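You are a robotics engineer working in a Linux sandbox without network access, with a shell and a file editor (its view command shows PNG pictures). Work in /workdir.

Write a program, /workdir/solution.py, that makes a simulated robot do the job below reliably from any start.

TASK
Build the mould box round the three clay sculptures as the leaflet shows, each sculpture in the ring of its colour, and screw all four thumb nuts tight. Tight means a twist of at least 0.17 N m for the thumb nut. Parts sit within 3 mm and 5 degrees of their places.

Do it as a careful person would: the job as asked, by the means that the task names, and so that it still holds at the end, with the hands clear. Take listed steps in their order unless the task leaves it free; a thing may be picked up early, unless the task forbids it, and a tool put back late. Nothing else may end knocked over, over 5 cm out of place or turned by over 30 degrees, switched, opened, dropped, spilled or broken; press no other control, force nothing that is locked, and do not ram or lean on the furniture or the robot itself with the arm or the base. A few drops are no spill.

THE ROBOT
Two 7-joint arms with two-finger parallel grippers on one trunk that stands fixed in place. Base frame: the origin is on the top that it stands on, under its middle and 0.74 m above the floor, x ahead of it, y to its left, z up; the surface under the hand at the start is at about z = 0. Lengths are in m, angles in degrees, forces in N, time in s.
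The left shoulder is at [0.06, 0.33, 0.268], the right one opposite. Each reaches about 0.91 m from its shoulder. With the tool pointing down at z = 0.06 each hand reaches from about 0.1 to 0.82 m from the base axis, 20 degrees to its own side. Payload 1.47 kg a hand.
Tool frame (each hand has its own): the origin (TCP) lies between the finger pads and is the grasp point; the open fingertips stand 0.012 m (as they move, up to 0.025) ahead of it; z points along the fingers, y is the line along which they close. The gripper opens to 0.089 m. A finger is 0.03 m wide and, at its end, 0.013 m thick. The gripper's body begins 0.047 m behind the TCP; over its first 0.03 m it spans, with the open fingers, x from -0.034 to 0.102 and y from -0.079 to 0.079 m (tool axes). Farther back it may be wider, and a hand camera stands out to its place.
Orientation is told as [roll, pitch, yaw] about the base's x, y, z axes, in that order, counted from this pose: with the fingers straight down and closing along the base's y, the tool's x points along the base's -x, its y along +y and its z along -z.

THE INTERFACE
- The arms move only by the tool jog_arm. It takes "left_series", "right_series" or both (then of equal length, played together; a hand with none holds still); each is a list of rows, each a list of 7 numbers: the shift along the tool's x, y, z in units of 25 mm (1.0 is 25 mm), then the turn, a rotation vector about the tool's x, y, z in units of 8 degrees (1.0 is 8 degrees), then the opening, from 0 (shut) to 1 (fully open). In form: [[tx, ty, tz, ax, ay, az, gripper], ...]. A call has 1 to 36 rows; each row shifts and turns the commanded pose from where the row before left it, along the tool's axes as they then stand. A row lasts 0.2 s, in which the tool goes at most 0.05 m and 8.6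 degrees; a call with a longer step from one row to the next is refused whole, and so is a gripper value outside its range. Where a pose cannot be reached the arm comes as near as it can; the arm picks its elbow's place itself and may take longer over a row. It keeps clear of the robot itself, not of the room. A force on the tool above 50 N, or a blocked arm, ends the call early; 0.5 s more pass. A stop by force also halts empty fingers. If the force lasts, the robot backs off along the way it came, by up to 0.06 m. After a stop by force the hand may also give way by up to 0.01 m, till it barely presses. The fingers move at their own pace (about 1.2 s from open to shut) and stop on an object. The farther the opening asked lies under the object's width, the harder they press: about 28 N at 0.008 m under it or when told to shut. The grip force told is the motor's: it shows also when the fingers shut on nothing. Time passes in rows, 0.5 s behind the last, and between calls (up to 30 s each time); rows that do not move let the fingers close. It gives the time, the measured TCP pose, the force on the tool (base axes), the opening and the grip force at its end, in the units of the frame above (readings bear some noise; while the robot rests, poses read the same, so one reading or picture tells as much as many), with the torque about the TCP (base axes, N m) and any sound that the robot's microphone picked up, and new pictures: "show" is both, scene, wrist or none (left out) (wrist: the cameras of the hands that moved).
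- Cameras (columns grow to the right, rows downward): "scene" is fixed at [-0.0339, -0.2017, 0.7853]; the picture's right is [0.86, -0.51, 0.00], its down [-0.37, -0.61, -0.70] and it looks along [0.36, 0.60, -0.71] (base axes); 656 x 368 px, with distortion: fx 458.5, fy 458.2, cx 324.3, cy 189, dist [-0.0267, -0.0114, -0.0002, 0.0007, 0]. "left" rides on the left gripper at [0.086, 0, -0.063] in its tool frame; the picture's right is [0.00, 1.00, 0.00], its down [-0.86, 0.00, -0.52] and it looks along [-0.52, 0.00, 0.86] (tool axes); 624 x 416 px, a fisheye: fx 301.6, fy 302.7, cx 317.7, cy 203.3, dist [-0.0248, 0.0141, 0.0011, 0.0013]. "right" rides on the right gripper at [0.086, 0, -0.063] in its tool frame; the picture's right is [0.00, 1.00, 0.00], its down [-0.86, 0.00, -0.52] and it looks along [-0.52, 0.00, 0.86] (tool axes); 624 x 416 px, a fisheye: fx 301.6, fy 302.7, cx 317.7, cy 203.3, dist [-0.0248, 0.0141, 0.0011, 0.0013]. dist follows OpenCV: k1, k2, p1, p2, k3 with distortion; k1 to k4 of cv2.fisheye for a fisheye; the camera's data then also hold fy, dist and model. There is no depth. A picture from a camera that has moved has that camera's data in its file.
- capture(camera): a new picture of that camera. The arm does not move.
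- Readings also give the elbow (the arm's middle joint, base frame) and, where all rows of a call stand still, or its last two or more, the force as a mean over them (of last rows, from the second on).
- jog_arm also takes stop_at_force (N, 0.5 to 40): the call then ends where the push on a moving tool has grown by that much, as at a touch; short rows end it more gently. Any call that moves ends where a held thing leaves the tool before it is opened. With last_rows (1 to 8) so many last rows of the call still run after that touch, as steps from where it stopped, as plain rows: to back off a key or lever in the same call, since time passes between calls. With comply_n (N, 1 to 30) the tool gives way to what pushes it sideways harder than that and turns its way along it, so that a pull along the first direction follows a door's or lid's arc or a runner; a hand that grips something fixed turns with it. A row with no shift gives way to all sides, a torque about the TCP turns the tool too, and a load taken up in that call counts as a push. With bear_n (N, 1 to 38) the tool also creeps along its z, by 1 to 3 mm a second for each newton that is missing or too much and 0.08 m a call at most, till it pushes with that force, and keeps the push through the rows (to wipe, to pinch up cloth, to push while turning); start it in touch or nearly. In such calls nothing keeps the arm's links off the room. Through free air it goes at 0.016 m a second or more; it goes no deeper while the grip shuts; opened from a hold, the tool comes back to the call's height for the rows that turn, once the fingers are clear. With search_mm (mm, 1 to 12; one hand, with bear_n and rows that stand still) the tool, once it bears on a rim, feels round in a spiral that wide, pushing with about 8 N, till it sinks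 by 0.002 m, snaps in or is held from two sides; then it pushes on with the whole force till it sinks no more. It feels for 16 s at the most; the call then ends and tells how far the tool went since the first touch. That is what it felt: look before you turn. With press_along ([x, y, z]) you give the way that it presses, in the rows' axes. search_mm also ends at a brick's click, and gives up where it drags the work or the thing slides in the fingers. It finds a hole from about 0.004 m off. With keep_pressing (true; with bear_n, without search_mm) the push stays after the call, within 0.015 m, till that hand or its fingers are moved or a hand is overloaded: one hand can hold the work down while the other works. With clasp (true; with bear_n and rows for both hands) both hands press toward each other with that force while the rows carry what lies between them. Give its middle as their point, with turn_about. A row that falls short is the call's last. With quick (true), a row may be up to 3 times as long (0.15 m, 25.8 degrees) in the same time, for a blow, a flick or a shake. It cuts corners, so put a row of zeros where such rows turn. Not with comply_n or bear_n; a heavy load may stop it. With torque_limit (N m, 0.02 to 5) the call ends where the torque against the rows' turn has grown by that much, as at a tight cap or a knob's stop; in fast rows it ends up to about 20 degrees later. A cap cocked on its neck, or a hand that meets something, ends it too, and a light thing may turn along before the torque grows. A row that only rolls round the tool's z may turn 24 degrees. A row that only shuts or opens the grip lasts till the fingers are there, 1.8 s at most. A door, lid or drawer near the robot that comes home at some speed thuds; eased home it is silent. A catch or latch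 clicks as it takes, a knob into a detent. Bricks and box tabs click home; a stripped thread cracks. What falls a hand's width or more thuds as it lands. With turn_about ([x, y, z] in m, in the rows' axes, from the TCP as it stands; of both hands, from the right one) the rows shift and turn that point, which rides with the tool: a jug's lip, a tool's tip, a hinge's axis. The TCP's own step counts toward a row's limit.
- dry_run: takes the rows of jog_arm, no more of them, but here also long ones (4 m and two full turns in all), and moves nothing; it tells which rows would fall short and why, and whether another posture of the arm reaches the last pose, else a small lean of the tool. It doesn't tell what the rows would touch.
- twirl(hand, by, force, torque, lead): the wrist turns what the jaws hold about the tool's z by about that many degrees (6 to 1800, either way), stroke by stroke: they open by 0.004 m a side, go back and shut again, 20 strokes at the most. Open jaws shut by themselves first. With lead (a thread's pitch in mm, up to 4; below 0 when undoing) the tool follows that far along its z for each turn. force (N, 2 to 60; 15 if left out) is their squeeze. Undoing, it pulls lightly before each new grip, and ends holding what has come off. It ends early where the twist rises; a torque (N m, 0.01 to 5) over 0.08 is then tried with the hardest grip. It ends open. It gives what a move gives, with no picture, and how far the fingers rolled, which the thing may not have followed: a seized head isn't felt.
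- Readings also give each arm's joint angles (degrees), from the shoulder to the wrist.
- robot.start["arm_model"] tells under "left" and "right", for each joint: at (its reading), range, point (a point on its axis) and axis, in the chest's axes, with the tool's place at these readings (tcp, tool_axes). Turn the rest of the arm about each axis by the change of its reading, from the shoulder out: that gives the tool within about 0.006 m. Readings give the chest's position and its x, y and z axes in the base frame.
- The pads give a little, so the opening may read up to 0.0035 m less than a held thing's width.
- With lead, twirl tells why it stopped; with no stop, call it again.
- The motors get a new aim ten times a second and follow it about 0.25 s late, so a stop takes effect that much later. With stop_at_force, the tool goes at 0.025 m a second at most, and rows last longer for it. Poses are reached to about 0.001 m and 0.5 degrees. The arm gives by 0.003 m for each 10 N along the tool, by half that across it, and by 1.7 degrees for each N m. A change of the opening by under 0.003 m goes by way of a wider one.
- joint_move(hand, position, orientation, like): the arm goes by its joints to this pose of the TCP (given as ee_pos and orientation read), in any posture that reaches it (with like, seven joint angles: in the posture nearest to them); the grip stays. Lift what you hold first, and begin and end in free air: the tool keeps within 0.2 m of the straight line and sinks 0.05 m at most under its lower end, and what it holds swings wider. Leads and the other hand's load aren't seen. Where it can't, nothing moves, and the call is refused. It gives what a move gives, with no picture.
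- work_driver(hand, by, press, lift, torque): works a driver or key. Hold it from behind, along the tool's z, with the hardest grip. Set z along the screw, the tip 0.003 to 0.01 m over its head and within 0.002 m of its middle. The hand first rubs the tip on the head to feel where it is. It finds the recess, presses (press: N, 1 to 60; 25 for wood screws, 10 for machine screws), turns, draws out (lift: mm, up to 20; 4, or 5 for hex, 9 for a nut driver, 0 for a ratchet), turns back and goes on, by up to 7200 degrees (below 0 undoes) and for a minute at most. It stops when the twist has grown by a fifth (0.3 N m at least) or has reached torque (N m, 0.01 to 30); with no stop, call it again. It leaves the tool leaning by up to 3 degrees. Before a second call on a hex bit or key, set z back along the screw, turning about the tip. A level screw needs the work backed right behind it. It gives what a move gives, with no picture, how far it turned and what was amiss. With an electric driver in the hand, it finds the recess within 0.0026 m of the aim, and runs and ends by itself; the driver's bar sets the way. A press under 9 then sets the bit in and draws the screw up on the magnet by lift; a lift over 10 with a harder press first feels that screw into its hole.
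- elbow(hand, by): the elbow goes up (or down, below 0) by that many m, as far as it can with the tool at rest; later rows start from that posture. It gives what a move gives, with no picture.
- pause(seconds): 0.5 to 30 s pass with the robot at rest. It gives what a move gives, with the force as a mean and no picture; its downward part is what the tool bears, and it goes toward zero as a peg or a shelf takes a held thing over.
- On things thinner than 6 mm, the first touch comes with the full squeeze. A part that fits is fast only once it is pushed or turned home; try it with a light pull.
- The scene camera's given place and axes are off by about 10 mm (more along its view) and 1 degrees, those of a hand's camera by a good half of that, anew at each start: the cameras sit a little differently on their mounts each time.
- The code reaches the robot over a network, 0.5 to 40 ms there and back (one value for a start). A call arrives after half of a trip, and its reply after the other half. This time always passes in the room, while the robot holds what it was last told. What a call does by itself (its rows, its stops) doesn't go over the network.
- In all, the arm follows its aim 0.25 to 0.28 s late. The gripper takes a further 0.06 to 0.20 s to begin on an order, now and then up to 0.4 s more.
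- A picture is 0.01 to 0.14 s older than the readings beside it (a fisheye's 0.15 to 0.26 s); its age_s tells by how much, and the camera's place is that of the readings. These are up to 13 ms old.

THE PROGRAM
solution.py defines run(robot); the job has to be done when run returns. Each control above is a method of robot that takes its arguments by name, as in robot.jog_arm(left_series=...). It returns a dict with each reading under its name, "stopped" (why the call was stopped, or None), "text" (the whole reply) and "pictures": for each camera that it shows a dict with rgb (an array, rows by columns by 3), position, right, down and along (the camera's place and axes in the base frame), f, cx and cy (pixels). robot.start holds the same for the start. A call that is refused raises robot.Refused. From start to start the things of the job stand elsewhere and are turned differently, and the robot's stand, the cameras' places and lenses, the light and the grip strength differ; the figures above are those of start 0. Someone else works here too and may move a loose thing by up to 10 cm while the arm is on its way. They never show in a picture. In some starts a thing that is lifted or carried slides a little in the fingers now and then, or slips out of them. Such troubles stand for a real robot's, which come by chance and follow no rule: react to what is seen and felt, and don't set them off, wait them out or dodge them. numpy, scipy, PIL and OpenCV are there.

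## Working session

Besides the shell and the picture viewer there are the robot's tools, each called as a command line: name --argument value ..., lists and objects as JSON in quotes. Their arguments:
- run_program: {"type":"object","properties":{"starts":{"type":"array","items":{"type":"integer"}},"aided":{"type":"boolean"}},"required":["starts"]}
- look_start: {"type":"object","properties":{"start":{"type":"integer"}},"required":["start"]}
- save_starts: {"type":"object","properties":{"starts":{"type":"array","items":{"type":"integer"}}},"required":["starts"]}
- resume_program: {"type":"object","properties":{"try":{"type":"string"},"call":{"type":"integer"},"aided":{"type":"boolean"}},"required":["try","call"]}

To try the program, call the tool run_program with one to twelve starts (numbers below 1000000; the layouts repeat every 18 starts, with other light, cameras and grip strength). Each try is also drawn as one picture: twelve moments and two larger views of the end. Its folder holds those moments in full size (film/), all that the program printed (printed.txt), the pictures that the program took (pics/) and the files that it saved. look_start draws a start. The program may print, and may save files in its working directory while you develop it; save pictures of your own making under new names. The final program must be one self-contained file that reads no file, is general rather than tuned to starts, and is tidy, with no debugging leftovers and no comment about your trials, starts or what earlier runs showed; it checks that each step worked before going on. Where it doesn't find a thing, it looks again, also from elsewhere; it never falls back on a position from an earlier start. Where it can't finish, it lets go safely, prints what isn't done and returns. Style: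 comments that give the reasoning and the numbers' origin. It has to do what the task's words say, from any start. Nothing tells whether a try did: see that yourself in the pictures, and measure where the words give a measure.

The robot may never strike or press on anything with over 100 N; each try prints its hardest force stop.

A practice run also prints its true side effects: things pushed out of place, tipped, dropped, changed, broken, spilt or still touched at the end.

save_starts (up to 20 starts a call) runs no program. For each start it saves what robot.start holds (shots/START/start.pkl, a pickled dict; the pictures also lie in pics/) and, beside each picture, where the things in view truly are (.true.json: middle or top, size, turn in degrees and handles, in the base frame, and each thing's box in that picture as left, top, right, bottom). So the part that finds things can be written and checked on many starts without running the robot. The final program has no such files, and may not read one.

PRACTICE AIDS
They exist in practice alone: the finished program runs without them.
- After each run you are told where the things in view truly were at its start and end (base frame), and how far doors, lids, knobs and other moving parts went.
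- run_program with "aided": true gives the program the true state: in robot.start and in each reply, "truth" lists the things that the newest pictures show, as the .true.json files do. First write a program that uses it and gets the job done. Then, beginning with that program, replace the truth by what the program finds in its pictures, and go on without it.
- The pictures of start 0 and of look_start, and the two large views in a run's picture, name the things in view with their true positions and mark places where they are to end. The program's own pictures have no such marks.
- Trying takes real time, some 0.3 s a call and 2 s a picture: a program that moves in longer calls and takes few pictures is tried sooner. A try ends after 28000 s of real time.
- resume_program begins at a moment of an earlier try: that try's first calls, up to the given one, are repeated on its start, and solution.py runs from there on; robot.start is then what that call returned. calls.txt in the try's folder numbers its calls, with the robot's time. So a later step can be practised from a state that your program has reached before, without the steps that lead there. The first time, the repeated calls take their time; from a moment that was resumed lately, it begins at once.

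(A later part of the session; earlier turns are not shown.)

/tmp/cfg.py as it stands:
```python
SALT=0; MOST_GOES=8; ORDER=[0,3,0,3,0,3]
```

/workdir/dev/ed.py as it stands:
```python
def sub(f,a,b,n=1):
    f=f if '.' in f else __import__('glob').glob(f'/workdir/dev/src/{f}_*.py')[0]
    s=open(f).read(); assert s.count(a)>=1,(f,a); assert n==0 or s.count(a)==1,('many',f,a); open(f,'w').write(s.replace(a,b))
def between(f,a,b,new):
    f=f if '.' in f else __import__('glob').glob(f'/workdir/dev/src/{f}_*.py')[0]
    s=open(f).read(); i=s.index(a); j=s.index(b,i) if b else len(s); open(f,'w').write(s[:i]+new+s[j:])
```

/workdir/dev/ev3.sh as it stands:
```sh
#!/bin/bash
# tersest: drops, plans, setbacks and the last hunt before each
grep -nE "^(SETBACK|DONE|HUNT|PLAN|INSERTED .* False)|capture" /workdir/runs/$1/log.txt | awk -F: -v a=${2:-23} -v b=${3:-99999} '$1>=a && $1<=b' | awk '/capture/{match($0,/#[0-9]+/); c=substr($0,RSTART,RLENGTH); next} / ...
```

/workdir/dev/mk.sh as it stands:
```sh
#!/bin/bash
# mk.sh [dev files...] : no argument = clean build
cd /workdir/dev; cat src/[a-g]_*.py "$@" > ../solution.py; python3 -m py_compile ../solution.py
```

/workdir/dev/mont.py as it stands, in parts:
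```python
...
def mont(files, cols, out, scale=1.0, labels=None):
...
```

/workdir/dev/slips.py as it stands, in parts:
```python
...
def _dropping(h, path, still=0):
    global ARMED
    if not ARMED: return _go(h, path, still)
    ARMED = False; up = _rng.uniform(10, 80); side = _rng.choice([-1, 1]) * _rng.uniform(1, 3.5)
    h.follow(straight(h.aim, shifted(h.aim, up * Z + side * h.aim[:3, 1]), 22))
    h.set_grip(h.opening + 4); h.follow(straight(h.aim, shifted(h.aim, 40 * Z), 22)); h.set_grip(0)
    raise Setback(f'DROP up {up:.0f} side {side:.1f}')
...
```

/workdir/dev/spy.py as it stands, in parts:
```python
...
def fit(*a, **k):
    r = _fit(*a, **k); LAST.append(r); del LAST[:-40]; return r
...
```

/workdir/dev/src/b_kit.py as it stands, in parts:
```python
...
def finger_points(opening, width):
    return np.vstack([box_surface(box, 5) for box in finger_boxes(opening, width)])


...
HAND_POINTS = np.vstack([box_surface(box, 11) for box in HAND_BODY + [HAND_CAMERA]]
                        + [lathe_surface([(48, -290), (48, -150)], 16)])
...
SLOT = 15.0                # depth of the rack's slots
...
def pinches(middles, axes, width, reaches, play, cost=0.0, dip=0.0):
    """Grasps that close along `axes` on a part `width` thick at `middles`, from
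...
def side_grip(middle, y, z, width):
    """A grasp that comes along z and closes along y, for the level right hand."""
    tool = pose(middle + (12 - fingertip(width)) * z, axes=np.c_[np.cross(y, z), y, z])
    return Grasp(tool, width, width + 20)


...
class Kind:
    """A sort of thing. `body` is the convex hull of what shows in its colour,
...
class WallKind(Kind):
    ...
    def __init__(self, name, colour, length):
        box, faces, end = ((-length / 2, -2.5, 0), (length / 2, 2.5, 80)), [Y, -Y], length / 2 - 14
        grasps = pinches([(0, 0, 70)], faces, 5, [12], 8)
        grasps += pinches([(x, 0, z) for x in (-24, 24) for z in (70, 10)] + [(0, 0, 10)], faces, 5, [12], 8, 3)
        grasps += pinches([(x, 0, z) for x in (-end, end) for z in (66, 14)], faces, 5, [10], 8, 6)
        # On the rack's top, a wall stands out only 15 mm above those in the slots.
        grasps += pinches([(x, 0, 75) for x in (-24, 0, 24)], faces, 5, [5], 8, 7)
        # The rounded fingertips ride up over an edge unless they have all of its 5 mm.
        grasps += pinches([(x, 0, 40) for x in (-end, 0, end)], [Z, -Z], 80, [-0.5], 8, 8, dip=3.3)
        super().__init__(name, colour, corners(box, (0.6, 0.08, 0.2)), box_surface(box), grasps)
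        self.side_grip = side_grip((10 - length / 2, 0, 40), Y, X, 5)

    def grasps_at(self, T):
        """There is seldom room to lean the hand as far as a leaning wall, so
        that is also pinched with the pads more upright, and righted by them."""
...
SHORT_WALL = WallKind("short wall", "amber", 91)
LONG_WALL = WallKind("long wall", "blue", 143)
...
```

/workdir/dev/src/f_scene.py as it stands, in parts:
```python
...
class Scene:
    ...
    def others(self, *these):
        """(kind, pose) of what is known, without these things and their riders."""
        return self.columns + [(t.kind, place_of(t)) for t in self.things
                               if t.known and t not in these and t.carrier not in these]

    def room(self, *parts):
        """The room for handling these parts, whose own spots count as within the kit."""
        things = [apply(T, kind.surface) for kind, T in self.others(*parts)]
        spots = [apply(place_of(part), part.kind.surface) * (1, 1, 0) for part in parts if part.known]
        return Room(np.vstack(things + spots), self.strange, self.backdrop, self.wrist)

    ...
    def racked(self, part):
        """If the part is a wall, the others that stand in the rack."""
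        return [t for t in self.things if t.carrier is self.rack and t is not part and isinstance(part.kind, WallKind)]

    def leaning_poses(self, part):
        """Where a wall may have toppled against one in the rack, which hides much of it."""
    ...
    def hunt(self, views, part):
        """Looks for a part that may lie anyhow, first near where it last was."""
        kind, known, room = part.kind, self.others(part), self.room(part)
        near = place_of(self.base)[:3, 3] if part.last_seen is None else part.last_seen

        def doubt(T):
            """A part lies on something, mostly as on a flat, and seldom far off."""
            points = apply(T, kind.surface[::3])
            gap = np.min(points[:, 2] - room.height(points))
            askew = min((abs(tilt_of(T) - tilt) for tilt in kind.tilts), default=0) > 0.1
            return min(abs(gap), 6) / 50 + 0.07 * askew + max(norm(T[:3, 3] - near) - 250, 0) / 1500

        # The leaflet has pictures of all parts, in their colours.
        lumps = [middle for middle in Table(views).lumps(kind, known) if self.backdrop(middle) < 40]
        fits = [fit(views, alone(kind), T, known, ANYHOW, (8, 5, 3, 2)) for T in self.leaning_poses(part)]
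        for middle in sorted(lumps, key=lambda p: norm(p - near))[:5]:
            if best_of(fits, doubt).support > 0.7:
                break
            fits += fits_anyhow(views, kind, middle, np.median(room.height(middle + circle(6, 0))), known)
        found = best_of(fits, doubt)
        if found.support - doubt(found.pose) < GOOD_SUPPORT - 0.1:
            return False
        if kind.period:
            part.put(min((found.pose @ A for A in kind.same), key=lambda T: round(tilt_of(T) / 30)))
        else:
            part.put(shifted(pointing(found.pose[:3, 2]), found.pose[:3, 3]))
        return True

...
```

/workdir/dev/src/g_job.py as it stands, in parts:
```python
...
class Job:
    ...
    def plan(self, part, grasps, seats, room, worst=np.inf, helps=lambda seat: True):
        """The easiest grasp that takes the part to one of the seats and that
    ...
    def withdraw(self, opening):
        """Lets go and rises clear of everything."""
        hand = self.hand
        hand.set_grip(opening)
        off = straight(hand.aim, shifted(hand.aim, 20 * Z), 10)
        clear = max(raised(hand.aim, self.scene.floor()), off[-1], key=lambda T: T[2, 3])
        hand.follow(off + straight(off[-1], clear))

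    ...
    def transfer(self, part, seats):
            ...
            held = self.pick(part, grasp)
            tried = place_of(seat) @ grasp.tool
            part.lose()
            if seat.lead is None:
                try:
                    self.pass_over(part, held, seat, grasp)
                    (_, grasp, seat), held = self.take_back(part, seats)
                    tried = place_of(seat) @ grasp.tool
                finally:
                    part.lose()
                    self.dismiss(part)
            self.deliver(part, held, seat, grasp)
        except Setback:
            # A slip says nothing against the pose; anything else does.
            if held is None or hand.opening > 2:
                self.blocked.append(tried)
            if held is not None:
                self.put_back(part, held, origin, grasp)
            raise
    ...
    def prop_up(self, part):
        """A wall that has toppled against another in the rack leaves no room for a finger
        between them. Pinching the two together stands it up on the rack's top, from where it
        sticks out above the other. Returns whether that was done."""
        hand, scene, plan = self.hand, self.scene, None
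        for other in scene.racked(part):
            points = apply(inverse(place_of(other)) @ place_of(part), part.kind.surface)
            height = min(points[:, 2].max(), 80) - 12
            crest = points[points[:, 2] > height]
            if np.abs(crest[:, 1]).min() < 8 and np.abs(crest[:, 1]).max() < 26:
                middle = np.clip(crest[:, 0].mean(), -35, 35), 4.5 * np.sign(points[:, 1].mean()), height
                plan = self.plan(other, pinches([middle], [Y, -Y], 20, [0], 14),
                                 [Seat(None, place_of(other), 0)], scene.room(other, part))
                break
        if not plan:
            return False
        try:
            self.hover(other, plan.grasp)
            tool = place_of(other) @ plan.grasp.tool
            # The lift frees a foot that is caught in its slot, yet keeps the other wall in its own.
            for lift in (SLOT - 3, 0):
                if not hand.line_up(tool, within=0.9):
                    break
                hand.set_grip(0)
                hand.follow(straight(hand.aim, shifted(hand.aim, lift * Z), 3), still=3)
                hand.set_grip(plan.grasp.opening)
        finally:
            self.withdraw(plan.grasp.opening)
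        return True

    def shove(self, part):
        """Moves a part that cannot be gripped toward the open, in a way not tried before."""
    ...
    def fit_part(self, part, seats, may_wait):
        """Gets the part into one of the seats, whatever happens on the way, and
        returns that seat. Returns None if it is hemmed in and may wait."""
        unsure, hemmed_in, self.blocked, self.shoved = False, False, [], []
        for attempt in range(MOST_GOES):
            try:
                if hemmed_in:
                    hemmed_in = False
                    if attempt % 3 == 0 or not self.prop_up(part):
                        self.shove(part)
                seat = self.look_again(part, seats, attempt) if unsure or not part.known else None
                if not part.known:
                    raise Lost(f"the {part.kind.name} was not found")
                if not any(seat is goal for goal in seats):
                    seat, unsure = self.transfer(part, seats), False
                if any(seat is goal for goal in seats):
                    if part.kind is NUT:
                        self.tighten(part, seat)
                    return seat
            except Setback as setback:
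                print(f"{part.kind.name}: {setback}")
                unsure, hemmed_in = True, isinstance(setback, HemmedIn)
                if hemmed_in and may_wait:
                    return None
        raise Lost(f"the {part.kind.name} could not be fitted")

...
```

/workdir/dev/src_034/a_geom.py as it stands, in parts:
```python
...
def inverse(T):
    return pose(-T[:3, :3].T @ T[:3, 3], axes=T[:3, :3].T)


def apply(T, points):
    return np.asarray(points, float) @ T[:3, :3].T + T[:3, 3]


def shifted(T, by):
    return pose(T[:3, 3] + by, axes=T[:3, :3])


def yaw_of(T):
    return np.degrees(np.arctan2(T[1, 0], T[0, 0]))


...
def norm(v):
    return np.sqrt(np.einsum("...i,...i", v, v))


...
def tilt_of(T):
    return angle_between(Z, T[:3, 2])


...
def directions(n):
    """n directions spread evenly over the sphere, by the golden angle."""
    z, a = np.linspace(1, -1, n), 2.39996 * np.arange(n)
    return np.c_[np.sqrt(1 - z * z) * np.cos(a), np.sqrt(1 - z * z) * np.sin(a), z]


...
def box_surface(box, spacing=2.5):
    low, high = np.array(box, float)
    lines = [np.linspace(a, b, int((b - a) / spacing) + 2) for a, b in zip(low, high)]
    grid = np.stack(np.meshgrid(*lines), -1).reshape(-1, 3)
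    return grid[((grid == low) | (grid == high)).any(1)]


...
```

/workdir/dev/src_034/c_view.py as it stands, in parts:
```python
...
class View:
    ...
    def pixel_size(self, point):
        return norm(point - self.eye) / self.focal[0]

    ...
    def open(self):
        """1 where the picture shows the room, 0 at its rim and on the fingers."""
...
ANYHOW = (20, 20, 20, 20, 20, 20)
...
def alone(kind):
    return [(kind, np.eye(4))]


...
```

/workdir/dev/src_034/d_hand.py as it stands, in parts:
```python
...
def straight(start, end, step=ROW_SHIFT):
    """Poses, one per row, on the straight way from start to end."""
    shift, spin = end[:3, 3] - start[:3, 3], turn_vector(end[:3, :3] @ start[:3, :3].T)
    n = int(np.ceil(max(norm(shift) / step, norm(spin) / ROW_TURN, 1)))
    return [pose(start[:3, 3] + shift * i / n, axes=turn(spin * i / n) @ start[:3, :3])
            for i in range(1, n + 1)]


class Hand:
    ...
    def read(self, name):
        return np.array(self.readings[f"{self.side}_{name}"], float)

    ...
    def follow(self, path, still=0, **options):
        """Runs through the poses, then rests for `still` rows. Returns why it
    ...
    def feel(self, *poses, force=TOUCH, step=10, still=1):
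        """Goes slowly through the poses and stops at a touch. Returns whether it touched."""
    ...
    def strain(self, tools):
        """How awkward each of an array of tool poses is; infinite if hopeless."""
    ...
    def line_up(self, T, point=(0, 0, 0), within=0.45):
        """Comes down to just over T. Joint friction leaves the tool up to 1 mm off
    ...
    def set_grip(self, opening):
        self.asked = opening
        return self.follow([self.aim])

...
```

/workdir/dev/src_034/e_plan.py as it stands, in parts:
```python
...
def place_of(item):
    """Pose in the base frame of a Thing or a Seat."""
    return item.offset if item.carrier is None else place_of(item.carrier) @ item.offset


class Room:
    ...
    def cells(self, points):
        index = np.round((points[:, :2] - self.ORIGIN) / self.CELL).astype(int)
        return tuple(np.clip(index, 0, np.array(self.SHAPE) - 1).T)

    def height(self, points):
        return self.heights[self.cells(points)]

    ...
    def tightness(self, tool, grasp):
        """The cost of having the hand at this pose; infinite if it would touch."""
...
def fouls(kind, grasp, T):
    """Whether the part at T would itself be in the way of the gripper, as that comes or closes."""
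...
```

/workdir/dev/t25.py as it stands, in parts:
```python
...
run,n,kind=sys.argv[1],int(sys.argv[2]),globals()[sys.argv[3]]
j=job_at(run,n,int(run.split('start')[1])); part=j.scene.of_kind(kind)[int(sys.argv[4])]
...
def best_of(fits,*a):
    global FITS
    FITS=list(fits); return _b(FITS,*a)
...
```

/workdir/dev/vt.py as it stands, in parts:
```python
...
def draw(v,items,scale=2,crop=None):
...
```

```bash
cd /workdir/dev; cat > t26.py <<'E'
import sys; sys.argv=['x','035_start70','181','SHORT_WALL','1','7']
exec(open('t25.py').read())
T=place_of(part); room=j.scene.room(part); print(T)
gs=[g for g in SHORT_WALL.grasps if g.cost==7 and g.tool[2,2]<-0.999]
for g in gs[:6]:
    tool=T@g.tool; f=apply(tool,finger_points(g.opening,g.width)); print(room.tightness(tool,g),f[:,2].min(),room.height(f).max(),room.grown[0][room.cells(f)].max(),fouls(SHORT_WALL,g,T))
E
python3 t26.py | tail -13
```

```text
0.86 263 [117.3 722.2  44.5] -123 0
=> [117.33 722.19  44.5 ] -123 0
no way was found to grip the short wall 0.6
[[ -0.54   0.84   0.01 117.09]
 [ -0.84  -0.54  -0.   722.23]
 [  0.    -0.01   1.     4.51]
 [  0.     0.     0.     1.  ]]
inf 74.26660817687278 85.0 85.5 False
inf 74.26660817687278 85.0 85.5 False
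inf 74.32796387705308 85.0 85.5 False
inf 74.32796387705308 85.0 85.5 False
inf 74.3893195772334 85.0 85.5 False
inf 74.3893195772334 85.0 85.5 False
```

```bash
cd /workdir/dev; cat > e7.py <<'E'
from ed import *
sub('f','''            """A part lies on something, mostly as on a flat, and seldom far off."""
            points = apply(T, kind.surface[::3])
''','''            """A part lies on something, mostly as on a flat, seldom far off, and never where its twin is."""
            if any(other is kind and norm(apply(P, kind.middle) - apply(T, kind.middle)) < 9 for other, P in known):
                return 1
            points = apply(T, kind.surface[::3])
''')
sub('f','''            if best_of(fits, doubt).support > 0.7:
                break
''','''            if any(f.support > 0.7 and f.points > 40 and doubt(f.pose) < 1 for f in fits):
                break
''')
E
python3 e7.py;  python3 t25.py 035_start70 181 SHORT_WALL 1 7 | tail -8; python3 t25.py 035_start70 218 SHORT_WALL 1 7 | tail -2; ./mk.sh spy.py slips.py /tmp/cfg.py
```

```text
True 19.1
0.9 178 [118.1 721.8  44.7] -123 1
0.88 265 [117.3 722.2  44.5] -123 0
0.88 169 [118.1 721.9  44.6] -123 1
0.88 174 [110.1 727.   45.1] -123 13
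0.86 263 [117.3 722.2  44.5] -123 0
=> [103.44 731.7   47.54] -123 25
no way was found to grip the short wall 1.6
=> [110.61 726.33  45.08] -122 12
no way was found to grip the short wall 1.0
```

```bash
cd /workdir/dev; cat > t26.py <<'E'
import sys; sys.argv=['x','035_start70','181','SHORT_WALL','1','7']
exec(open('t25.py').read())
for f in sorted(FITS,key=lambda f:-f.support)[:30]: print(round(f.support,2),f.points,apply(f.pose,kind.middle).round(1),round(yaw_of(f.pose)),round(tilt_of(f.pose)))
mont([cv2.resize(draw(v,[(alone(kind),T,j.scene.others(part))],3,(c,int(90/v.pixel_size(c)))),(300,300)) for v in vs],5,'../v/a.png')
E
python3 t26.py | tail -30
```

```text
0.9 178 [118.1 721.8  44.7] -123 1
0.88 265 [117.3 722.2  44.5] -123 0
0.88 169 [118.1 721.9  44.6] -123 1
0.88 174 [110.1 727.   45.1] -123 13
0.86 263 [117.3 722.2  44.5] -123 0
0.85 255 [117.4 722.2  44.5] -123 0
0.85 251 [117.4 722.2  44.5] -123 0
0.79 56 [118.7 721.   39.8] -126 0
0.62 163 [103.4 731.7  47.5] -123 25
0.58 536 [183.4 681.8  59.4] -127 3
0.47 466 [186.7 679.2  59.5] 53 3
0.47 658 [186.7 679.2  59.4] 53 177
0.46 468 [186.7 679.2  59.5] -127 3
0.45 583 [189.  677.5  59.7] -127 7
0.41 608 [175.6 687.5  61.1] -127 18
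0.4 458 [184.  675.   54.4] 145 90
0.4 457 [184.  675.   54.4] 145 90
0.4 667 [171.  690.9  63.7] -127 27
0.39 609 [175.7 687.5  61.1] -127 18
0.38 179 [121.6 935.7  51.9] -1 13
0.38 445 [184.  674.9  54.3] 144 90
0.38 446 [184.  674.9  54.3] 144 90
0.38 432 [187.  679.5  59.1] -127 3
0.37 190 [121.2 936.1  51.6] -1 165
0.37 242 [102.5 883.8  59.1] -77 86
0.37 194 [130.2 941.5  46.6] -126 25
0.36 437 [187.1 679.6  59. ] -127 3
0.36 241 [102.1 883.4  59.3] -77 94
0.35 207 [159.7 894.5  69.6] 111 46
0.34 437 [135.1 710.7  51.1] -122 33
```

View /workdir/v/a.png

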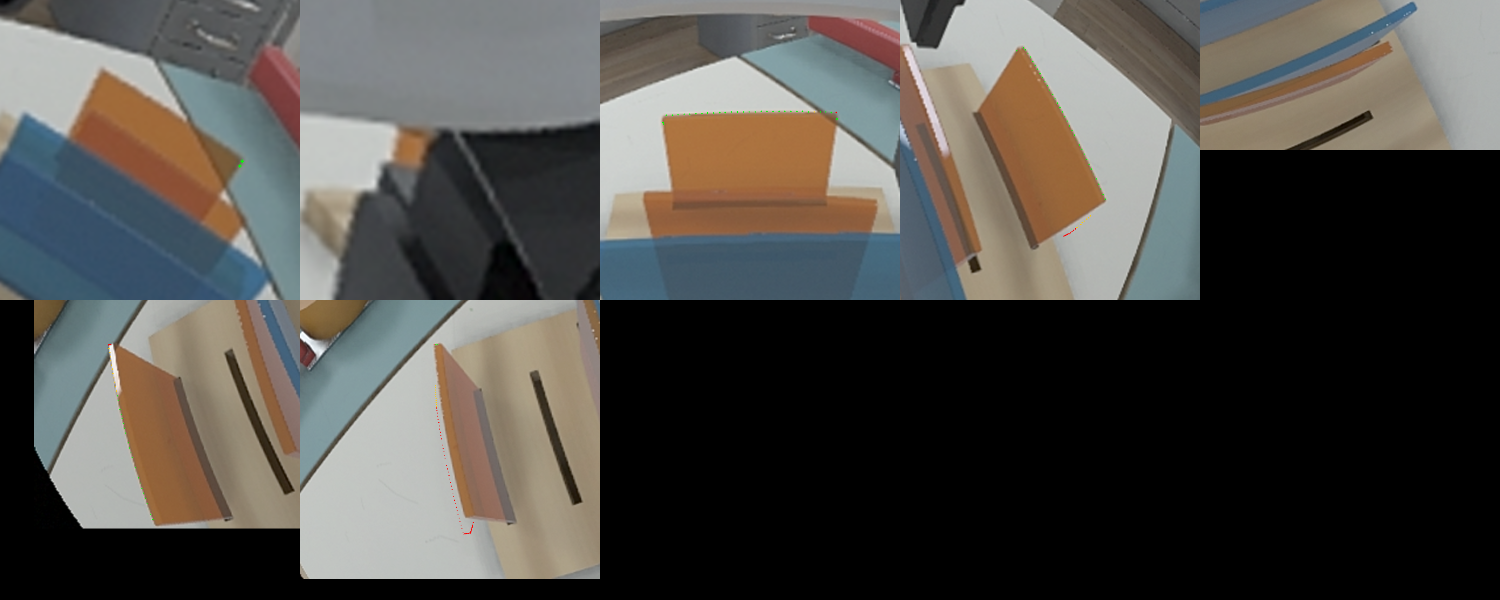

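```bash
cd /workdir/dev; cat > e7.py <<'E'
from ed import *
sub('f','''            """A part lies on something, mostly as on a flat, seldom far off, and never where its twin is."""
            if any(other is kind and norm(apply(P, kind.middle) - apply(T, kind.middle)) < 9 for other, P in known):
                return 1
''','''            """A part lies on something, mostly as on a flat, and seldom far off."""
''')
sub('f','''            if any(f.support > 0.7 and f.points > 40 and doubt(f.pose) < 1 for f in fits):
''','''            if any(f.support > 0.7 and f.points > 40 for f in fits):
''')
sub('f','''        fits = [fit(views, alone(kind), T, known, ANYHOW, (8, 5, 3, 2)) for T in self.leaning_poses(part)]
''','''        # A wall must not be fitted to the edges of its twin, so that is made to hide 4 mm more.
        known += [(kind, shifted(place_of(other), by)) for other in self.racked(part) if other.kind is kind
                  for by in 4 * directions(10)]
        fits = [fit(views, alone(kind), T, known, ANYHOW, (8, 5, 3, 2)) for T in self.leaning_poses(part)]
''')
E
python3 e7.py;  python3 t25.py 035_start70 181 SHORT_WALL 1 7 | tail -8; python3 t25.py 035_start70 218 SHORT_WALL 1 7 | tail -8; python3 t25.py 035_start70 160 SHORT_WALL 1 1 | tail -8;  python3 t25.py 035_start70 166 SHORT_WALL 1 3 | tail -8; ./mk.sh spy.py slips.py /tmp/cfg.py
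```

```text
True 21.7
0.96 23 [108.1 729.8  47.3] -122 17
0.58 536 [183.4 681.8  59.4] -127 3
0.47 466 [186.7 679.2  59.5] 53 3
0.47 658 [186.7 679.2  59.4] 53 177
0.46 468 [186.7 679.2  59.5] -127 3
=> [183.4  681.77  59.35] -127 3
short wall 9.1 goal w 5 [ 372.   70.  114. -197.    3.   -1.    0.] [ 273.    5.  109. -182.    0.    0.    0.] 0.1
True 21.3
0.68 516 [183.9 682.   59.3] -127 3
0.66 740 [183.9 682.1  59.4] -127 177
0.66 510 [183.9 682.1  59.4] -127 3
0.66 510 [183.9 682.1  59.4] -127 3
0.66 510 [183.9 682.1  59.4] -127 3
=> [183.86 682.04  59.35] -127 3
short wall 9.0 goal w 5 [ 372.   70.  114. -197.    3.   -1.    0.] [ 273.    5.  109. -182.    0.    0.    0.] 0.1
True 1.0
0.85 47 [127.5 722.3  51.3] -126 7
0.71 42 [180.9 683.   57.9] -127 10
0.71 42 [179.5 682.4  56. ] -127 8
0.71 41 [183.5 683.6  60.7] -127 8
0.69 45 [177.7 682.3  54.5] -127 10
=> [127.47 722.32  51.32] -126 7
no way was found to grip the short wall 0.6
[([0.118, 0.722, 0.045], -123.0, 0), ([0.183, 0.682, 0.06], -127.0, 3), ([0.118, 0.722, 0.045], -123.0, 0), ([0.183, 0.682, 0.06], -127.0, 3)]
[(True, 'rack'), (False, None), (True, 'rack'), (True, 'rack')]
False 16.7
0.42 118 [175.5 680.   70.9] -121 28
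0.33 65 [181.2 682.3  57.5] -127 6
0.33 65 [180.9 682.3  57.3] -127 6
0.33 63 [182.7 680.6  56.7] -125 3
0.33 62 [185.6 678.4  56.9] -125 5
```

```bash
cd /workdir/dev; cat > e7.py <<'E'
from ed import *
sub('f','''        fits = [fit(views, alone(kind), T, known, ANYHOW, (8, 5, 3, 2)) for T in self.leaning_poses(part)]
''','''        fits = [fit(views, alone(kind), T, known, ANYHOW, (8, 5, 3, 2)) for T in self.leaning_poses(part)]
        fits = [f for f in fits if f.points > 80]
''')
E
python3 e7.py; ./mk.sh spy.py slips.py /tmp/cfg.py
```

```text
(no output)
```

run_program --starts '[75,70]' --aided true

```text
start 75: the program ran to its end; ended at 599 s after 352 calls; force stops 0; side effects: none; picture: runs/036_start75/film.png
truly, at the start (base frame, m): mould box base middle [0.292, 0.422, 0.057], turned -87.0 degrees; clay cottage middle [0.151, 0.262, 0.028], turned -56.0 degrees; clay pumpkin middle [0.167, 0.185, 0.017], turned -62.0 degrees; clay acorn middle [0.215, 0.117, 0.019], turned -77.0 degrees; corner post middle [0.413, 0.268, 0.048], turned -90.0 degrees; corner post middle [0.413, 0.216, 0.048], turned -90.0 degrees; corner post middle [0.413, 0.164, 0.048], turned -90.0 degrees; corner post middle [0.413, 0.112, 0.048], turned -90.0 degrees; short wall middle [0.175, 0.644, 0.045], turned -69.0 degrees; short wall middle [0.215, 0.659, 0.045], turned -69.0 degrees; long wall middle [0.254, 0.674, 0.045], turned -69.0 degrees; long wall middle [0.293, 0.689, 0.045], turned -69.0 degrees; clamp frame middle [0.456, 0.671, 0.018], turned -84.0 degrees; pouring funnel middle [0.283, 0.225, 0.039], turned -90.0 degrees; depth pin middle [0.283, 0.145, 0.031], turned -90.0 degrees; thumb nut middle [0.35, 0.274, 0.015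], turned -90.0 degrees
truly, at the end (base frame, m): mould box base middle [0.292, 0.422, 0.057], turned -87.0 degrees; clay cottage middle [0.151, 0.262, 0.028], turned -56.0 degrees; clay pumpkin middle [0.167, 0.185, 0.017], turned -62.0 degrees; clay acorn middle [0.215, 0.117, 0.019], turned -77.0 degrees; corner post middle [0.413, 0.268, 0.048], turned -90.0 degrees; corner post middle [0.413, 0.216, 0.048], turned -90.0 degrees; corner post middle [0.413, 0.164, 0.048], turned -90.0 degrees; corner post middle [0.413, 0.112, 0.048], turned -90.0 degrees; short wall middle [0.171, 0.642, 0.045], turned -69.0 degrees; short wall middle [0.21, 0.657, 0.045], turned -69.0 degrees; long wall middle [0.247, 0.67, 0.045], turned -69.0 degrees; long wall middle [0.084, -0.145, 0.003], turned -161.0 degrees; clamp frame middle [0.458, 0.672, 0.018], turned -86.0 degrees; pouring funnel middle [0.283, 0.225, 0.039], turned -90.0 degrees; depth pin middle [0.283, 0.145, 0.031], turned -90.0 degrees; thumb nut middle [0.35, 0.274, 0.015], turned -90.0 degrees
short wall: DROP up 52 side -2.5
ok 0 113
long wall: DROP up 44 side 3.0
long wall: no way was found to grip the long wall
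long wall: no way was found to grip the long wall
long wall: no way was found to grip the long wall
long wall: no way was found to grip the long wall
long wall: no way was found to grip the long wall
long wall: no way was found to grip the long wall
LOST the long wall could not be fitted

start 70: the program ran to its end; ended at 1162 s after 640 calls; force stops 0; side effects: none; picture: runs/036_start70/film.png
truly, at the start (base frame, m): mould box base middle [0.327, 0.435, 0.057], turned -85.0 degrees; clay cottage middle [0.161, 0.263, 0.028], turned -86.0 degrees; clay pumpkin middle [0.235, 0.21, 0.017], turned -56.0 degrees; clay acorn middle [0.215, 0.088, 0.019], turned -87.0 degrees; corner post middle [0.443, 0.285, 0.048], turned -88.0 degrees; corner post middle [0.445, 0.233, 0.048], turned -88.0 degrees; corner post middle [0.447, 0.182, 0.048], turned -88.0 degrees; corner post middle [0.449, 0.13, 0.048], turned -88.0 degrees; short wall middle [0.118, 0.722, 0.045], turned -123.0 degrees; short wall middle [0.153, 0.7, 0.045], turned -123.0 degrees; long wall middle [0.188, 0.677, 0.045], turned -123.0 degrees; long wall middle [0.224, 0.654, 0.045], turned -123.0 degrees; clamp frame middle [0.413, 0.697, 0.018], turned -119.0 degrees; pouring funnel middle [0.315, 0.238, 0.039], turned -88.0 degrees; depth pin middle [0.318, 0.158, 0.031], turned -88.0 degrees; thumb nut middle [0.38, 0.289, 0.015], turned -88.0 degrees
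truly, at the end (base frame, m): mould box base middle [0.327, 0.435, 0.057], turned -85.0 degrees; clay pumpkin middle [0.235, 0.21, 0.017], turned -56.0 degrees; clay acorn middle [0.215, 0.088, 0.019], turned -87.0 degrees; corner post middle [0.443, 0.285, 0.048], turned -88.0 degrees; corner post middle [0.445, 0.233, 0.048], turned -88.0 degrees; corner post middle [0.447, 0.182, 0.048], turned -88.0 degrees; corner post middle [0.449, 0.13, 0.048], turned -88.0 degrees; short wall middle [0.117, 0.72, 0.045], turned -122.0 degrees; short wall middle [0.156, 0.698, 0.045], turned -122.0 degrees; long wall middle [0.187, 0.678, 0.045], turned -122.0 degrees; long wall middle [0.208, 0.666, 0.051], turned -122.0 degrees; clamp frame middle [0.413, 0.697, 0.018], turned -119.0 degrees; pouring funnel middle [0.315, 0.238, 0.039], turned -88.0 degrees; depth pin middle [0.318, 0.158, 0.031], turned -88.0 degrees; thumb nut middle [0.38, 0.289, 0.015], turned -88.0 degrees; thumb nut middle [0.382, 0.233, 0.015], turned -88.0 degrees
short wall: DROP up 30 side 2.9
ok 0 118
long wall: DROP up 21 side 1.3
ok 3 195
short wall: DROP up 16 side -2.4
short wall: no way was found to grip the short wall
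short wall: no way was found to grip the short wall
short wall: no way was found to grip the short wall
short wall: no way was found to grip the short wall
short wall: no way was found to grip the short wall
short wall: no way was found to grip the short wall
ok 0 760
long wall: DROP up 53 side -3.0
long wall: no way was found to grip the long wall
long wall: no way was found to grip the long wall
long wall: no way was found to grip the long wall
long wall: no way was found to grip the long wall
long wall: no way was found to grip the long wall
long wall: no way was found to grip the long wall
long wall: no way was found to grip the long wall
LOST the long wall could not be fitted
```

```bash
cd /workdir/dev; ./ev3.sh 036_start75 1; echo; ./ev3.sh 036_start70 1
```

```text
24:PLAN short cost 0 goal 5 21 [334 70 88 -139 0 0 0] [334 70 88 -139 0 0 0]
39:!! DROP up 52 side -2
72:PLAN short cost 0 goal 5 21 [333 70 88 -139 0 0 0] [334 70 88 -138 0 0 0]
112:DONE True short 113s
113:PLAN long cost 1 goal 5 21 [427 57 88 -126 0 0 0] [427 57 88 -126 0 0 0]
130:!! DROP up 44 side 3
167:HUNT True long [271 681 51] y-68 t 34 | 34 #121
168:!! no way
190:PLAN prop_up True
226:HUNT True long [246 671 54] y-68 t 0 | 4 #158
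227:!! no way
228:PLAN shoves 52 26 [227 653 111] [78 78 0] False 9
276:HUNT True long [315 698 17 ] y111 t 66 | 113 #188
277:!! no way
278:PLAN prop_up False
279:PLAN shoves 48 25 [244 769 56] [21 -21 0] False 5
327:HUNT True long [320 698 15] y-68 t 68 | 110 #218
328:!! no way
329:PLAN prop_up False
330:PLAN shoves 38 19 [320 599 54] [0 30 0] False 4
378:HUNT True long [324 706 14] y111 t 71 | 108 #248
379:!! no way
380:PLAN shoves 32 16 [357 621 33] [-11 28 -0] False 3
447:HUNT True long [322 728 13] y-68 t 72 | 107 #290
448:!! no way
449:PLAN prop_up False
450:PLAN shoves 52 26 [323 628 46] [0 75 0] False 4
502:HUNT True long [325 754 2] y108 t 90 | 90 #322
503:PLAN long cost 40 REST tilt 90 80 89 [539 63 18 -314 0 0 0] [462 -80 19 -261 -0 0 0]
540:DONE LOST the long could not be fitted

24:PLAN short cost 0 goal 5 21 [396 82 88 -204 0 0 0] [396 82 88 -204 0 0 0]
41:!! DROP up 30 side 2
74:PLAN short cost 0 goal 5 21 [397 82 88 -204 0 0 0] [396 82 88 -204 0 0 0]
115:DONE True short 118s
116:PLAN long cost 0 goal 5 21 [363 63 88 -186 0 0 0] [363 63 88 -186 0 0 0]
133:!! DROP up 21 side 1
166:PLAN long cost 0 goal 5 21 [364 63 88 -186 0 0 0] [363 63 88 -186 0 0 0]
200:DONE True long 195s
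201:PLAN short cost 0 goal 5 21 [396 82 88 -204 0 0 0] [396 82 88 -204 0 0 0]
222:!! DROP up 16 side -2
277:HUNT True short [155 698 44] y-122 t 3 | 4 #198
278:!! no way
279:PLAN prop_up False
280:PLAN shoves 51 51 [157 699 111] [-106 -28 0] True 10
325:HUNT True short [146 702 46] y-122 t 18 | 4 #228
326:!! no way
327:PLAN shoves 51 51 [150 701 112] [-65 37 0] True 12
374:HUNT True short [154 697 44] y-122 t 4 | 4 #259
375:!! no way
376:PLAN prop_up False
377:PLAN shoves 51 51 [156 698 111] [-106 -28 0] True 5
420:HUNT True short [157 697 45] y-122 t 1 | 4 #288
421:!! no way
422:PLAN prop_up False
423:PLAN shoves 36 36 [154 697 113] [-110 0 0] True 4
473:HUNT True short [131 713 44] y-122 t 34 | 34 #320
474:!! no way
475:PLAN shoves 26 0 [167 769 58] [-59 -93 0] False 8
521:HUNT True short [133 706 51] y-121 t 33 | 34 #350
522:!! no way
542:PLAN prop_up True
578:HUNT True short [147 697 59] y-122 t 7 | 7 #386
579:PLAN short cost 11 goal 5 21 [399 75 114 -197 7 -2 0] [414 80 100 -202 0 0 0]
617:DONE True short 760s
618:PLAN long cost 0 goal 5 21 [361 63 88 -185 0 0 0] [361 63 88 -185 0 0 0]
637:!! DROP up 53 side -3
674:HUNT True long [202 664 53] y-122 t 33 | 32 #451
675:!! no way
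676:PLAN prop_up False
677:PLAN shoves 52 41 [188 678 115] [53 -53 0] True 7
727:HUNT True long [205 662 51] y-122 t 34 | 34 #483
728:!! no way
729:PLAN shoves 52 41 [192 676 112] [53 -53 0] True 7
779:HUNT True long [205 662 51] y-122 t 34 | 34 #515
780:!! no way
781:PLAN prop_up False
782:PLAN shoves 52 41 [192 676 112] [53 -53 0] True 8
830:HUNT True long [186 675 44] y-122 t 4 | 4 #546
831:!! no way
832:PLAN prop_up False
833:PLAN shoves 51 51 [192 673 111] [78 -78 0] True 5
881:HUNT True long [205 662 51] y-122 t 34 | 34 #577
882:!! no way
883:PLAN shoves 52 41 [192 676 112] [53 -53 0] True 9
934:HUNT True long [207 666 51] y-121 t 34 | 34 #609
935:!! no way
936:PLAN prop_up False
937:PLAN shoves 52 41 [193 679 112] [53 -53 0] True 8
983:HUNT True long [187 678 44] y-121 t 3 | 4 #639
984:!! no way
985:DONE LOST the long could not be fitted
```

```bash
cd /workdir/dev; grep -v "jog_a\|capture\|miss\|elbow" ../runs/036_start70/log.txt | awk '/DROP up 16/{f=1} f{print; n++} n>34{exit}' | grep -v "acorn\|pumpk\|cottage\|tray\|base\|trestle" | cut -c1-210; echo; sed -n 640,676p ../runs/036_start70/log.txt | grep -v "jog_a\|capture\|miss\|elbow\|acorn\|pumpk\|cottage\|tray\|base\|trestle" | cut -c1-210; echo; sed -n 169,228p ../runs/036_start75/log.txt | grep -v "capture\|miss\|elbow\|acorn\|pumpk\|cottage\|tray\|base\|trestle" | cut -c1-190
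```

```text
SETBACK DROP up 16 side -2.4
refit True 0.79/398 rack [171.2 688.1  10. ] yaw -122.7 tilt 0.0
confirm False 0.00/76 off [0. 0. 0.] short wall [118.2 722.2  45. ] yaw -122.7 tilt 0.0
confirm False 0.00/76 off [0. 0. 0.] short wall [118.2 722.2  45. ] yaw -122.7 tilt 0.0
HUNT False ['0.32/101', '0.34/116', '0.35/102', '0.30/125'] []
refit True 0.68/1875 rack [170.8 688.1  10. ] yaw -122.6 tilt 0.0
confirm False 0.00/445 off [ 0.1 -1.8 -1.3] short wall [117.7 722.   45. ] yaw -122.6 tilt 0.0 | err [-17.3  10.   -6. ] yaw -123.0 tilt 34
confirm False 0.00/445 off [ 0.1 -1.8 -1.3] short wall [117.7 722.   45. ] yaw -122.6 tilt 0.0 | err [-17.3  10.   -6. ] yaw -123.0 tilt 34
HUNT True ['0.00/315', '0.00/312', '0.00/309', '0.00/174'] short wall [155.9 698.4  44.1] yaw -122.5 tilt 3.3 | err [ 0.9 -0.6 -0.9] yaw -123.0 tilt 4
refit True 0.74/3591 rack [170.7 688.1  10. ] yaw -122.6 tilt 0.0
refit True 0.72/619 short wall [155.6 698.1  44.1] yaw -122.6 tilt 3.3 | err [ 0.6 -0.9 -0.9] yaw -123.0 tilt 4
confirm False 0.06/799 off [ 1.8 -2.4 -6. ] short wall [117.6 722.   45. ] yaw -122.6 tilt 0.0 | err [-17.4  10.   -6. ] yaw -123.0 tilt 34
confirm False 0.06/799 off [ 1.8 -2.4 -6. ] short wall [117.6 722.   45. ] yaw -122.6 tilt 0.0 | err [-17.4  10.   -6. ] yaw -123.0 tilt 34
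HUNT True ['0.00/547', '0.00/537', '0.00/595', '0.00/339'] short wall [155.3 698.3  44.2] yaw -122.6 tilt 3.9 | err [ 0.3 -0.7 -0.8] yaw -123.0 tilt 4
SETBACK no way was found to grip the short wall
PLAN prop_up False
PLAN shoves 51 51 (array([157., 699., 111.]), array([-106.,  -28.,    0.]), True) 10

refit True 0.56/344 rack [170.6 685.2  10. ] yaw -122.2 tilt 0.0
confirm False 0.03/115 off [-0.7 -0.2 -0.1] long wall [223.9 651.7  45. ] yaw -122.2 tilt 0.0 | err [ 20.9 -13.3 -10. ] yaw -122.0 tilt 32
confirm False 0.03/115 off [-0.7 -0.2 -0.1] long wall [223.9 651.7  45. ] yaw -122.2 tilt 0.0 | err [ 20.9 -13.3 -10. ] yaw -122.0 tilt 32
HUNT True ['0.82/148', '0.84/157', '0.83/162', '0.85/153'] long wall [203.6 663.8  54.5] yaw -122.4 tilt 30.8 | err [ 0.6 -1.2 -0.5] yaw -122.0 tilt 32
refit True 0.80/1488 rack [170.3 685.2  10. ] yaw -122.1 tilt 0.0
refit True 0.65/1005 long wall [203.3 664.1  54.5] yaw -122.1 tilt 30.8 | err [ 0.3 -0.9 -0.5] yaw -122.0 tilt 32
confirm False 0.04/659 off [-4.8  1.8 -3.3] long wall [223.6 651.7  45. ] yaw -122.1 tilt 0.0 | err [ 20.6 -13.3 -10. ] yaw -122.0 tilt 32
confirm False 0.04/659 off [-4.8  1.8 -3.3] long wall [223.6 651.7  45. ] yaw -122.1 tilt 0.0 | err [ 20.6 -13.3 -10. ] yaw -122.0 tilt 32
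HUNT True ['0.69/796', '0.71/791', '0.68/879', '0.67/840'] long wall [202.1 664.9  53.7] yaw -122.2 tilt 33.8 | err [-0.9 -0.1 -1.3] yaw -122.0 tilt 32
SETBACK no way was found to grip the long wall
PLAN prop_up False

  #123 168s jog_a L17 p[254.8 674.5 131. ] o[  0.    0.  -68.8] F[-0.1  0.1 -0.5] T-0.01 w48.4  
refit True 0.87/92 long wall [248.  671.1  45. ] yaw -68.9 tilt 0.0 | err [-2.  -1.9  0. ] yaw -69.0 tilt 4
  #125 170s jog_a L5 stop_a=7.0 p[250.8 672.4 107.9] o[ -0.1   0.  -68.8] F[-0.3  0.1  1.1] T-0.03 w48.4  
  #126 171s jog_a L3 stop_a=7.0 p[253.4 672.9 104. ] o[  0.    0.  -68.8] F[-0.2 -0.6  0.7] T-0.02 w48.4  
  #127 173s jog_a L3 stop_a=7.0 p[252.8 672.  100.9] o[  0.    0.  -68.8] F[ 0.5 -0.7  0. ] T0.0 w48.4  
  #128 178s jog_a L1 p[253.  672.2 101.3] o[  0.3   0.1 -68.8] F[0.9 0.3 0.7] T-0.05 w13.1  
  #129 180s jog_a L7 p[252.3 672.2 113. ] o[  0.2   0.1 -68.8] F[ 0.1 -0.1  0.9] T0.01 w11.2  
  #130 181s jog_a L1 p[252.1 671.8 112.7] o[  0.2   0.1 -68.8] F[0.1 0.2 0.2] T0.04 w47.8  
  #131 182s jog_a L3 stop_a=7.0 p[249.8 671.5 107. ] o[  0.2   0.  -68.8] F[0.2 0.1 0.6] T0.03 w47.8  
  #132 184s jog_a L3 stop_a=7.0 p[253.1 672.8 103.3] o[  0.2   0.1 -68.8] F[1.1 0.7 0.1] T0.01 w47.8  
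  #133 189s jog_a L1 p[253.2 673.2 104.8] o[  0.5   0.1 -68.8] F[0.7 0.3 2. ] T-0.02 w10.8  
  #134 190s jog_a L4 p[253.2 673.2 104.8] o[  0.5   0.1 -68.8] F[0.8 0.1 2.7] T-0.01 w10.2  
  #135 192s jog_a L1 p[253.5 673.2 103.6] o[  0.   -0.1 -68.8] F[0.2 0.1 0.6] T0.01 w47.5  
  #136 192s jog_a L1 p[253.5 673.2 103.6] o[  0.   -0.1 -68.8] F[0.1 0.1 0.2] T0.0 w47.5  
  #137 193s jog_a L3 p[252.  672.3 155.6] o[  0.    0.  -68.8] F[-0.1  0.2 -0.2] T0.0 w47.5  
PLAN prop_up True
  #139 196s jog_a L11 p[288.3 653.2 278. ] o[   0.     0.  -124.8] F[-0.   0.  -0.1] T0.0 w88.7  
  #142 199s jog_a L12 p[451.5 366.8 278. ] o[   0.     0.1 -175. ] F[-0.1 -0.3 -0.1] T-0.03 w88.7  
  #145 202s jog_a L12 p[343.7  47.8 276.4] o[  0.1  -0.1 135.1] F[-0.3 -0.3  0.2] T-0.01 w88.7  
refit True 0.59/347 rack [230.6 664.6  10. ] yaw -68.7 tilt 0.0
refit False 0.19/205 long wall [262.3 677.4  51.2] yaw -68.7 tilt 34.1 | err [ 4.3  0.4 -6.8] yaw -69.0 tilt 19
confirm False 0.00/137 off [0. 0. 0.] long wall [289.3 687.5  45. ] yaw -68.7 tilt 0.0 | err [ 31.3  10.5 -13. ] yaw -69.0 tilt 19
confirm False 0.00/137 off [0. 0. 0.] long wall [289.3 687.5  45. ] yaw -68.7 tilt 0.0 | err [ 31.3  10.5 -13. ] yaw -69.0 tilt 19
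HUNT True ['0.88/213', '0.88/213', '0.88/213', '0.89/211'] long wall [257.8 676.   57.6] yaw -68.7 tilt 18.5 | err [-0.2 -1.  -0.4] yaw -69.0 tilt 19
  #148 210s jog_a L22 p[252.5 697.5 160.2] o[ 0.   0.  95.3] F[-0.4  0.3 -0.1] T0.03 w88.7  
  #151 214s jog_a L14 p[237.8 677.1 158.1] o[ -0.1   0.  175.1] F[-0.2 -0.2  0.3] T0.0 w88.7  
  #154 217s jog_a L14 p[251.9 657.5 157.1] o[  -0.1    0.  -104.9] F[-0.1  0.1 -0. ] T0.02 w88.7  
  #157 220s jog_a L14 p[276.  667.5 158.1] o[ -0.1   0.  -24.9] F[0.1 0.1 0. ] T-0.01 w88.7  
refit True 0.82/1564 rack [230.7 664.6  10. ] yaw -68.7 tilt 0.0
refit True 0.69/1018 long wall [257.8 676.1  57.6] yaw -68.7 tilt 18.5 | err [-0.2 -0.9 -0.4] yaw -69.0 tilt 19
confirm False 0.00/649 off [0. 0. 0.] long wall [289.4 687.5  45. ] yaw -68.7 tilt 0.0 | err [ 31.4  10.5 -13. ] yaw -69.0 tilt 19
confirm False 0.00/649 off [0. 0. 0.] long wall [289.4 687.5  45. ] yaw -68.7 tilt 0.0 | err [ 31.4  10.5 -13. ] yaw -69.0 tilt 19
HUNT True ['0.69/1006', '0.68/1004', '0.69/1006', '0.61/273'] long wall [246.  671.4  54.9] yaw -68.8 tilt 0.3 | err [-2.   0.4  9.9] yaw -69.0 tilt 4
SETBACK no way was found to grip the long wall
PLAN shoves 52 26 (array([227., 653., 111.]), array([78., 78.,  0.]), False) 9
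```

```bash
cd /workdir/dev; cat > e7.py <<'E'
from ed import *
between('f','''        # A wall must not be fitted to the edges''','''        fits = [fit(views, alone(kind), T, known, ANYHOW, (8''','''        # A wall must not be fitted to the edges of its twin.
        known += [(kind.sway, place_of(other)) for other in self.racked(part) if other.kind is kind]
''')
sub('b','''        self.side_grip = side_grip((10 - length / 2, 0, 40), Y, X, 5)
''','''        self.side_grip = side_grip((10 - length / 2, 0, 40), Y, X, 5)
        # All that it may fill in the rack, where it tips by 4 degrees when leant on.
        self.sway = Kind(name, colour, *[box_surface(np.add(box, [(-3, -7, 0), (3, 7, 3)]))] * 2)
''')
between('g','''            # The lift frees a foot''','''        finally:
            self.withdraw(plan.grasp.opening)
        return True''','''            # It only swings in while its foot is lifted; two short lifts keep the other wall in its slot.
            for _ in range(2):
                if not hand.line_up(tool, within=0.9):
                    break
                hand.set_grip(0)
                hand.follow(straight(hand.aim, shifted(hand.aim, (SLOT - 3) * Z), 3), still=3)
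                hand.feel(tool, force=2.5, step=1.5)
                hand.set_grip(plan.grasp.opening)
''')
sub('g','min(points[:, 2].max(), 80) - 12','min(points[:, 2].max(), 80) - 15')
sub('g','np.abs(crest[:, 1]).max() < 26','np.abs(crest[:, 1]).max() < 28')
sub('g','''                    if attempt % 3 == 0 or not self.prop_up(part):
                        self.shove(part)
''','''                    propped = propped + 1 if propped < 2 and self.prop_up(part) else 0
                    if not propped:
                        self.shove(part)
''')
sub('g','''        unsure, hemmed_in, self.blocked, self.shoved = False, False, [], []
''','''        unsure, hemmed_in, propped, self.blocked, self.shoved = False, False, 0, [], []
''')
E
python3 e7.py; python3 t25.py 036_start70 198 SHORT_WALL 0 7 | tail -8; python3 t25.py 036_start75 158 LONG_WALL 1 7 | tail -8; python3 t25.py 036_start70 386 SHORT_WALL 0 7 | tail -8;python3 t25.py 036_start70 546 LONG_WALL 1 7 | tail -8; python3 t25.py 036_start70 639 LONG_WALL 1 7 | tail -8
cat > t26.py <<'E'
import sys; sys.argv=['x','036_start70','451','LONG_WALL','1','7']
exec(open('t25.py').read())
scene=j.scene
for other in scene.racked(part):
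    points = apply(inverse(place_of(other)) @ place_of(part), part.kind.surface)
    height = min(points[:, 2].max(), 80) - 15
    crest = points[points[:, 2] > height]; print(np.abs(crest[:, 1]).min(),np.abs(crest[:, 1]).max())
    middle = np.clip(crest[:, 0].mean(), -35, 35), 4.5 * np.sign(points[:, 1].mean()), height
room=scene.room(other,part)
for g in pinches([middle], [Y, -Y], 20, [0], 14):
    if g.tool[2,2]<-.999: T=place_of(other)@g.tool; print(room.tightness(T,g),j.hand.strain(T),fouls(LONG_WALL,g,place_of(other)))
E
python3 t26.py | tail -5
```

```text
True 3.5
0.94 538 [135.9 711.3  51.8] -123 34
0.94 537 [135.9 711.3  51.8] -123 34
0.93 537 [135.9 711.3  51.8] -123 34
0.93 536 [135.9 711.3  51.8] -123 34
0.89 282 [128.1 716.4  37.8] -123 34
=> [135.92 711.34  51.76] -123 34
no way was found to grip the short wall 0.8
True 3.4
0.77 193 [267.4 679.8  28.8] -69 19
0.74 861 [257.8 676.1  57.6] -69 19
0.74 861 [257.8 676.1  57.6] -69 19
0.74 862 [257.8 676.1  57.6] -69 19
0.74 863 [257.8 676.1  57.5] -69 19
=> [257.8  676.1   57.56] -69 19
no way was found to grip the long wall 0.9
True 3.8
0.9 556 [147.4 697.8  59.3] -122 7
0.9 556 [147.4 697.8  59.3] -122 7
0.9 556 [147.4 697.8  59.3] -122 7
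0.9 556 [147.4 697.8  59.4] -122 7
0.9 556 [147.4 697.8  59.3] -122 7
=> [147.44 697.76  59.35] -122 7
short wall 11.8 goal w 5 [ 376.   76.  114. -198.    7.   -2.    0.] [ 275.    6.  109. -181.    0.    0.    0.] 0.1
True 3.6
0.85 505 [205.6 662.6  51.2] -122 34
0.84 508 [205.6 662.6  51.2] -122 34
0.84 506 [205.6 662.6  51.2] -122 34
0.84 505 [205.6 662.6  51.3] -122 34
0.84 505 [205.6 662.6  51.3] -122 34
=> [205.61 662.58  51.2 ] -122 34
no way was found to grip the long wall 0.4
True 3.5
0.85 520 [207.3 666.2  51.4] -122 34
0.85 517 [207.3 666.2  51.4] -122 34
0.85 517 [207.3 666.2  51.4] -122 34
0.85 515 [207.3 666.2  51.4] -122 34
0.79 623 [206.9 666.3  51.8] -122 35
=> [207.29 666.17  51.38] -122 34
no way was found to grip the long wall 0.4
78.66507539939425 94.41761718044633
31.87709288980394 47.78521722137825
0.02284754220445251 10.564437140381024
inf 0.12191272729587613 False
inf inf False
```

```bash
cd /workdir/dev; cat >> t26.py <<'E'
for g in pinches([middle], [Y], 20, [0], 14):
    if g.tool[2,2]<-.999:
        T=place_of(other)@g.tool; f=apply(T,finger_points(g.opening,g.width)); bad=f[f[:,2]<room.grown[0][room.cells(f)]]
        print(middle,len(bad),apply(inverse(place_of(other)),bad)[:5], room.height(bad)[:5]); b=apply(T,HAND_POINTS); print((b[:,2]-6<room.grown[0][room.cells(b)]).sum())
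for t in scene.things:
    if isinstance(t.kind,WallKind): print(t.kind.name,t.carrier and t.carrier.kind.name,apply(inverse(place_of(scene.rack))@place_of(t),t.kind.middle))
E
python3 t26.py | tail -12
```

```text
inf 0.12191272729587613 False
inf inf False
(np.float64(0.5929192486699761), np.float64(4.5), 65) 32 [[ 16.09 -33.5   78.64]
 [ 16.09 -33.5   74.09]
 [ 16.09 -33.5   69.55]
 [ 16.09 -33.5   65.  ]
 [ 11.66 -33.5   78.64]] [0. 0. 0. 0. 0.]
0
short wall rack [  0.49 -62.85  45.  ]
short wall rack [ -0.38 -16.14  45.  ]
long wall rack [ 0. 21. 45.]
long wall None [ 0.5  38.86 54.44]
```

```bash
cd /workdir/dev; cat > e7.py <<'E'
from ed import *
sub('g','np.abs(crest[:, 1]).max() < 28','np.abs(crest[:, 1]).max() < 25')
sub('g','4.5 * np.sign(points[:, 1].mean())','5 * np.sign(points[:, 1].mean())')
sub('g','[Y, -Y], 20, [0], 14)','[Y, -Y], 20, [0], 10)')
E
python3 e7.py; echo "SALT=1; MOST_GOES=8; ORDER=[0,3,0,3,0,3]" > /tmp/cfg.py; sed -i 's/side = _rng.choice(\[-1, 1\]) \* _rng.uniform(1, 3.5)/side = _rng.choice([-1, 1]) * _rng.uniform(2, 4)/' slips.py; ./mk.sh spy.py slips.py /tmp/cfg.py
```

```text
(no output)
```

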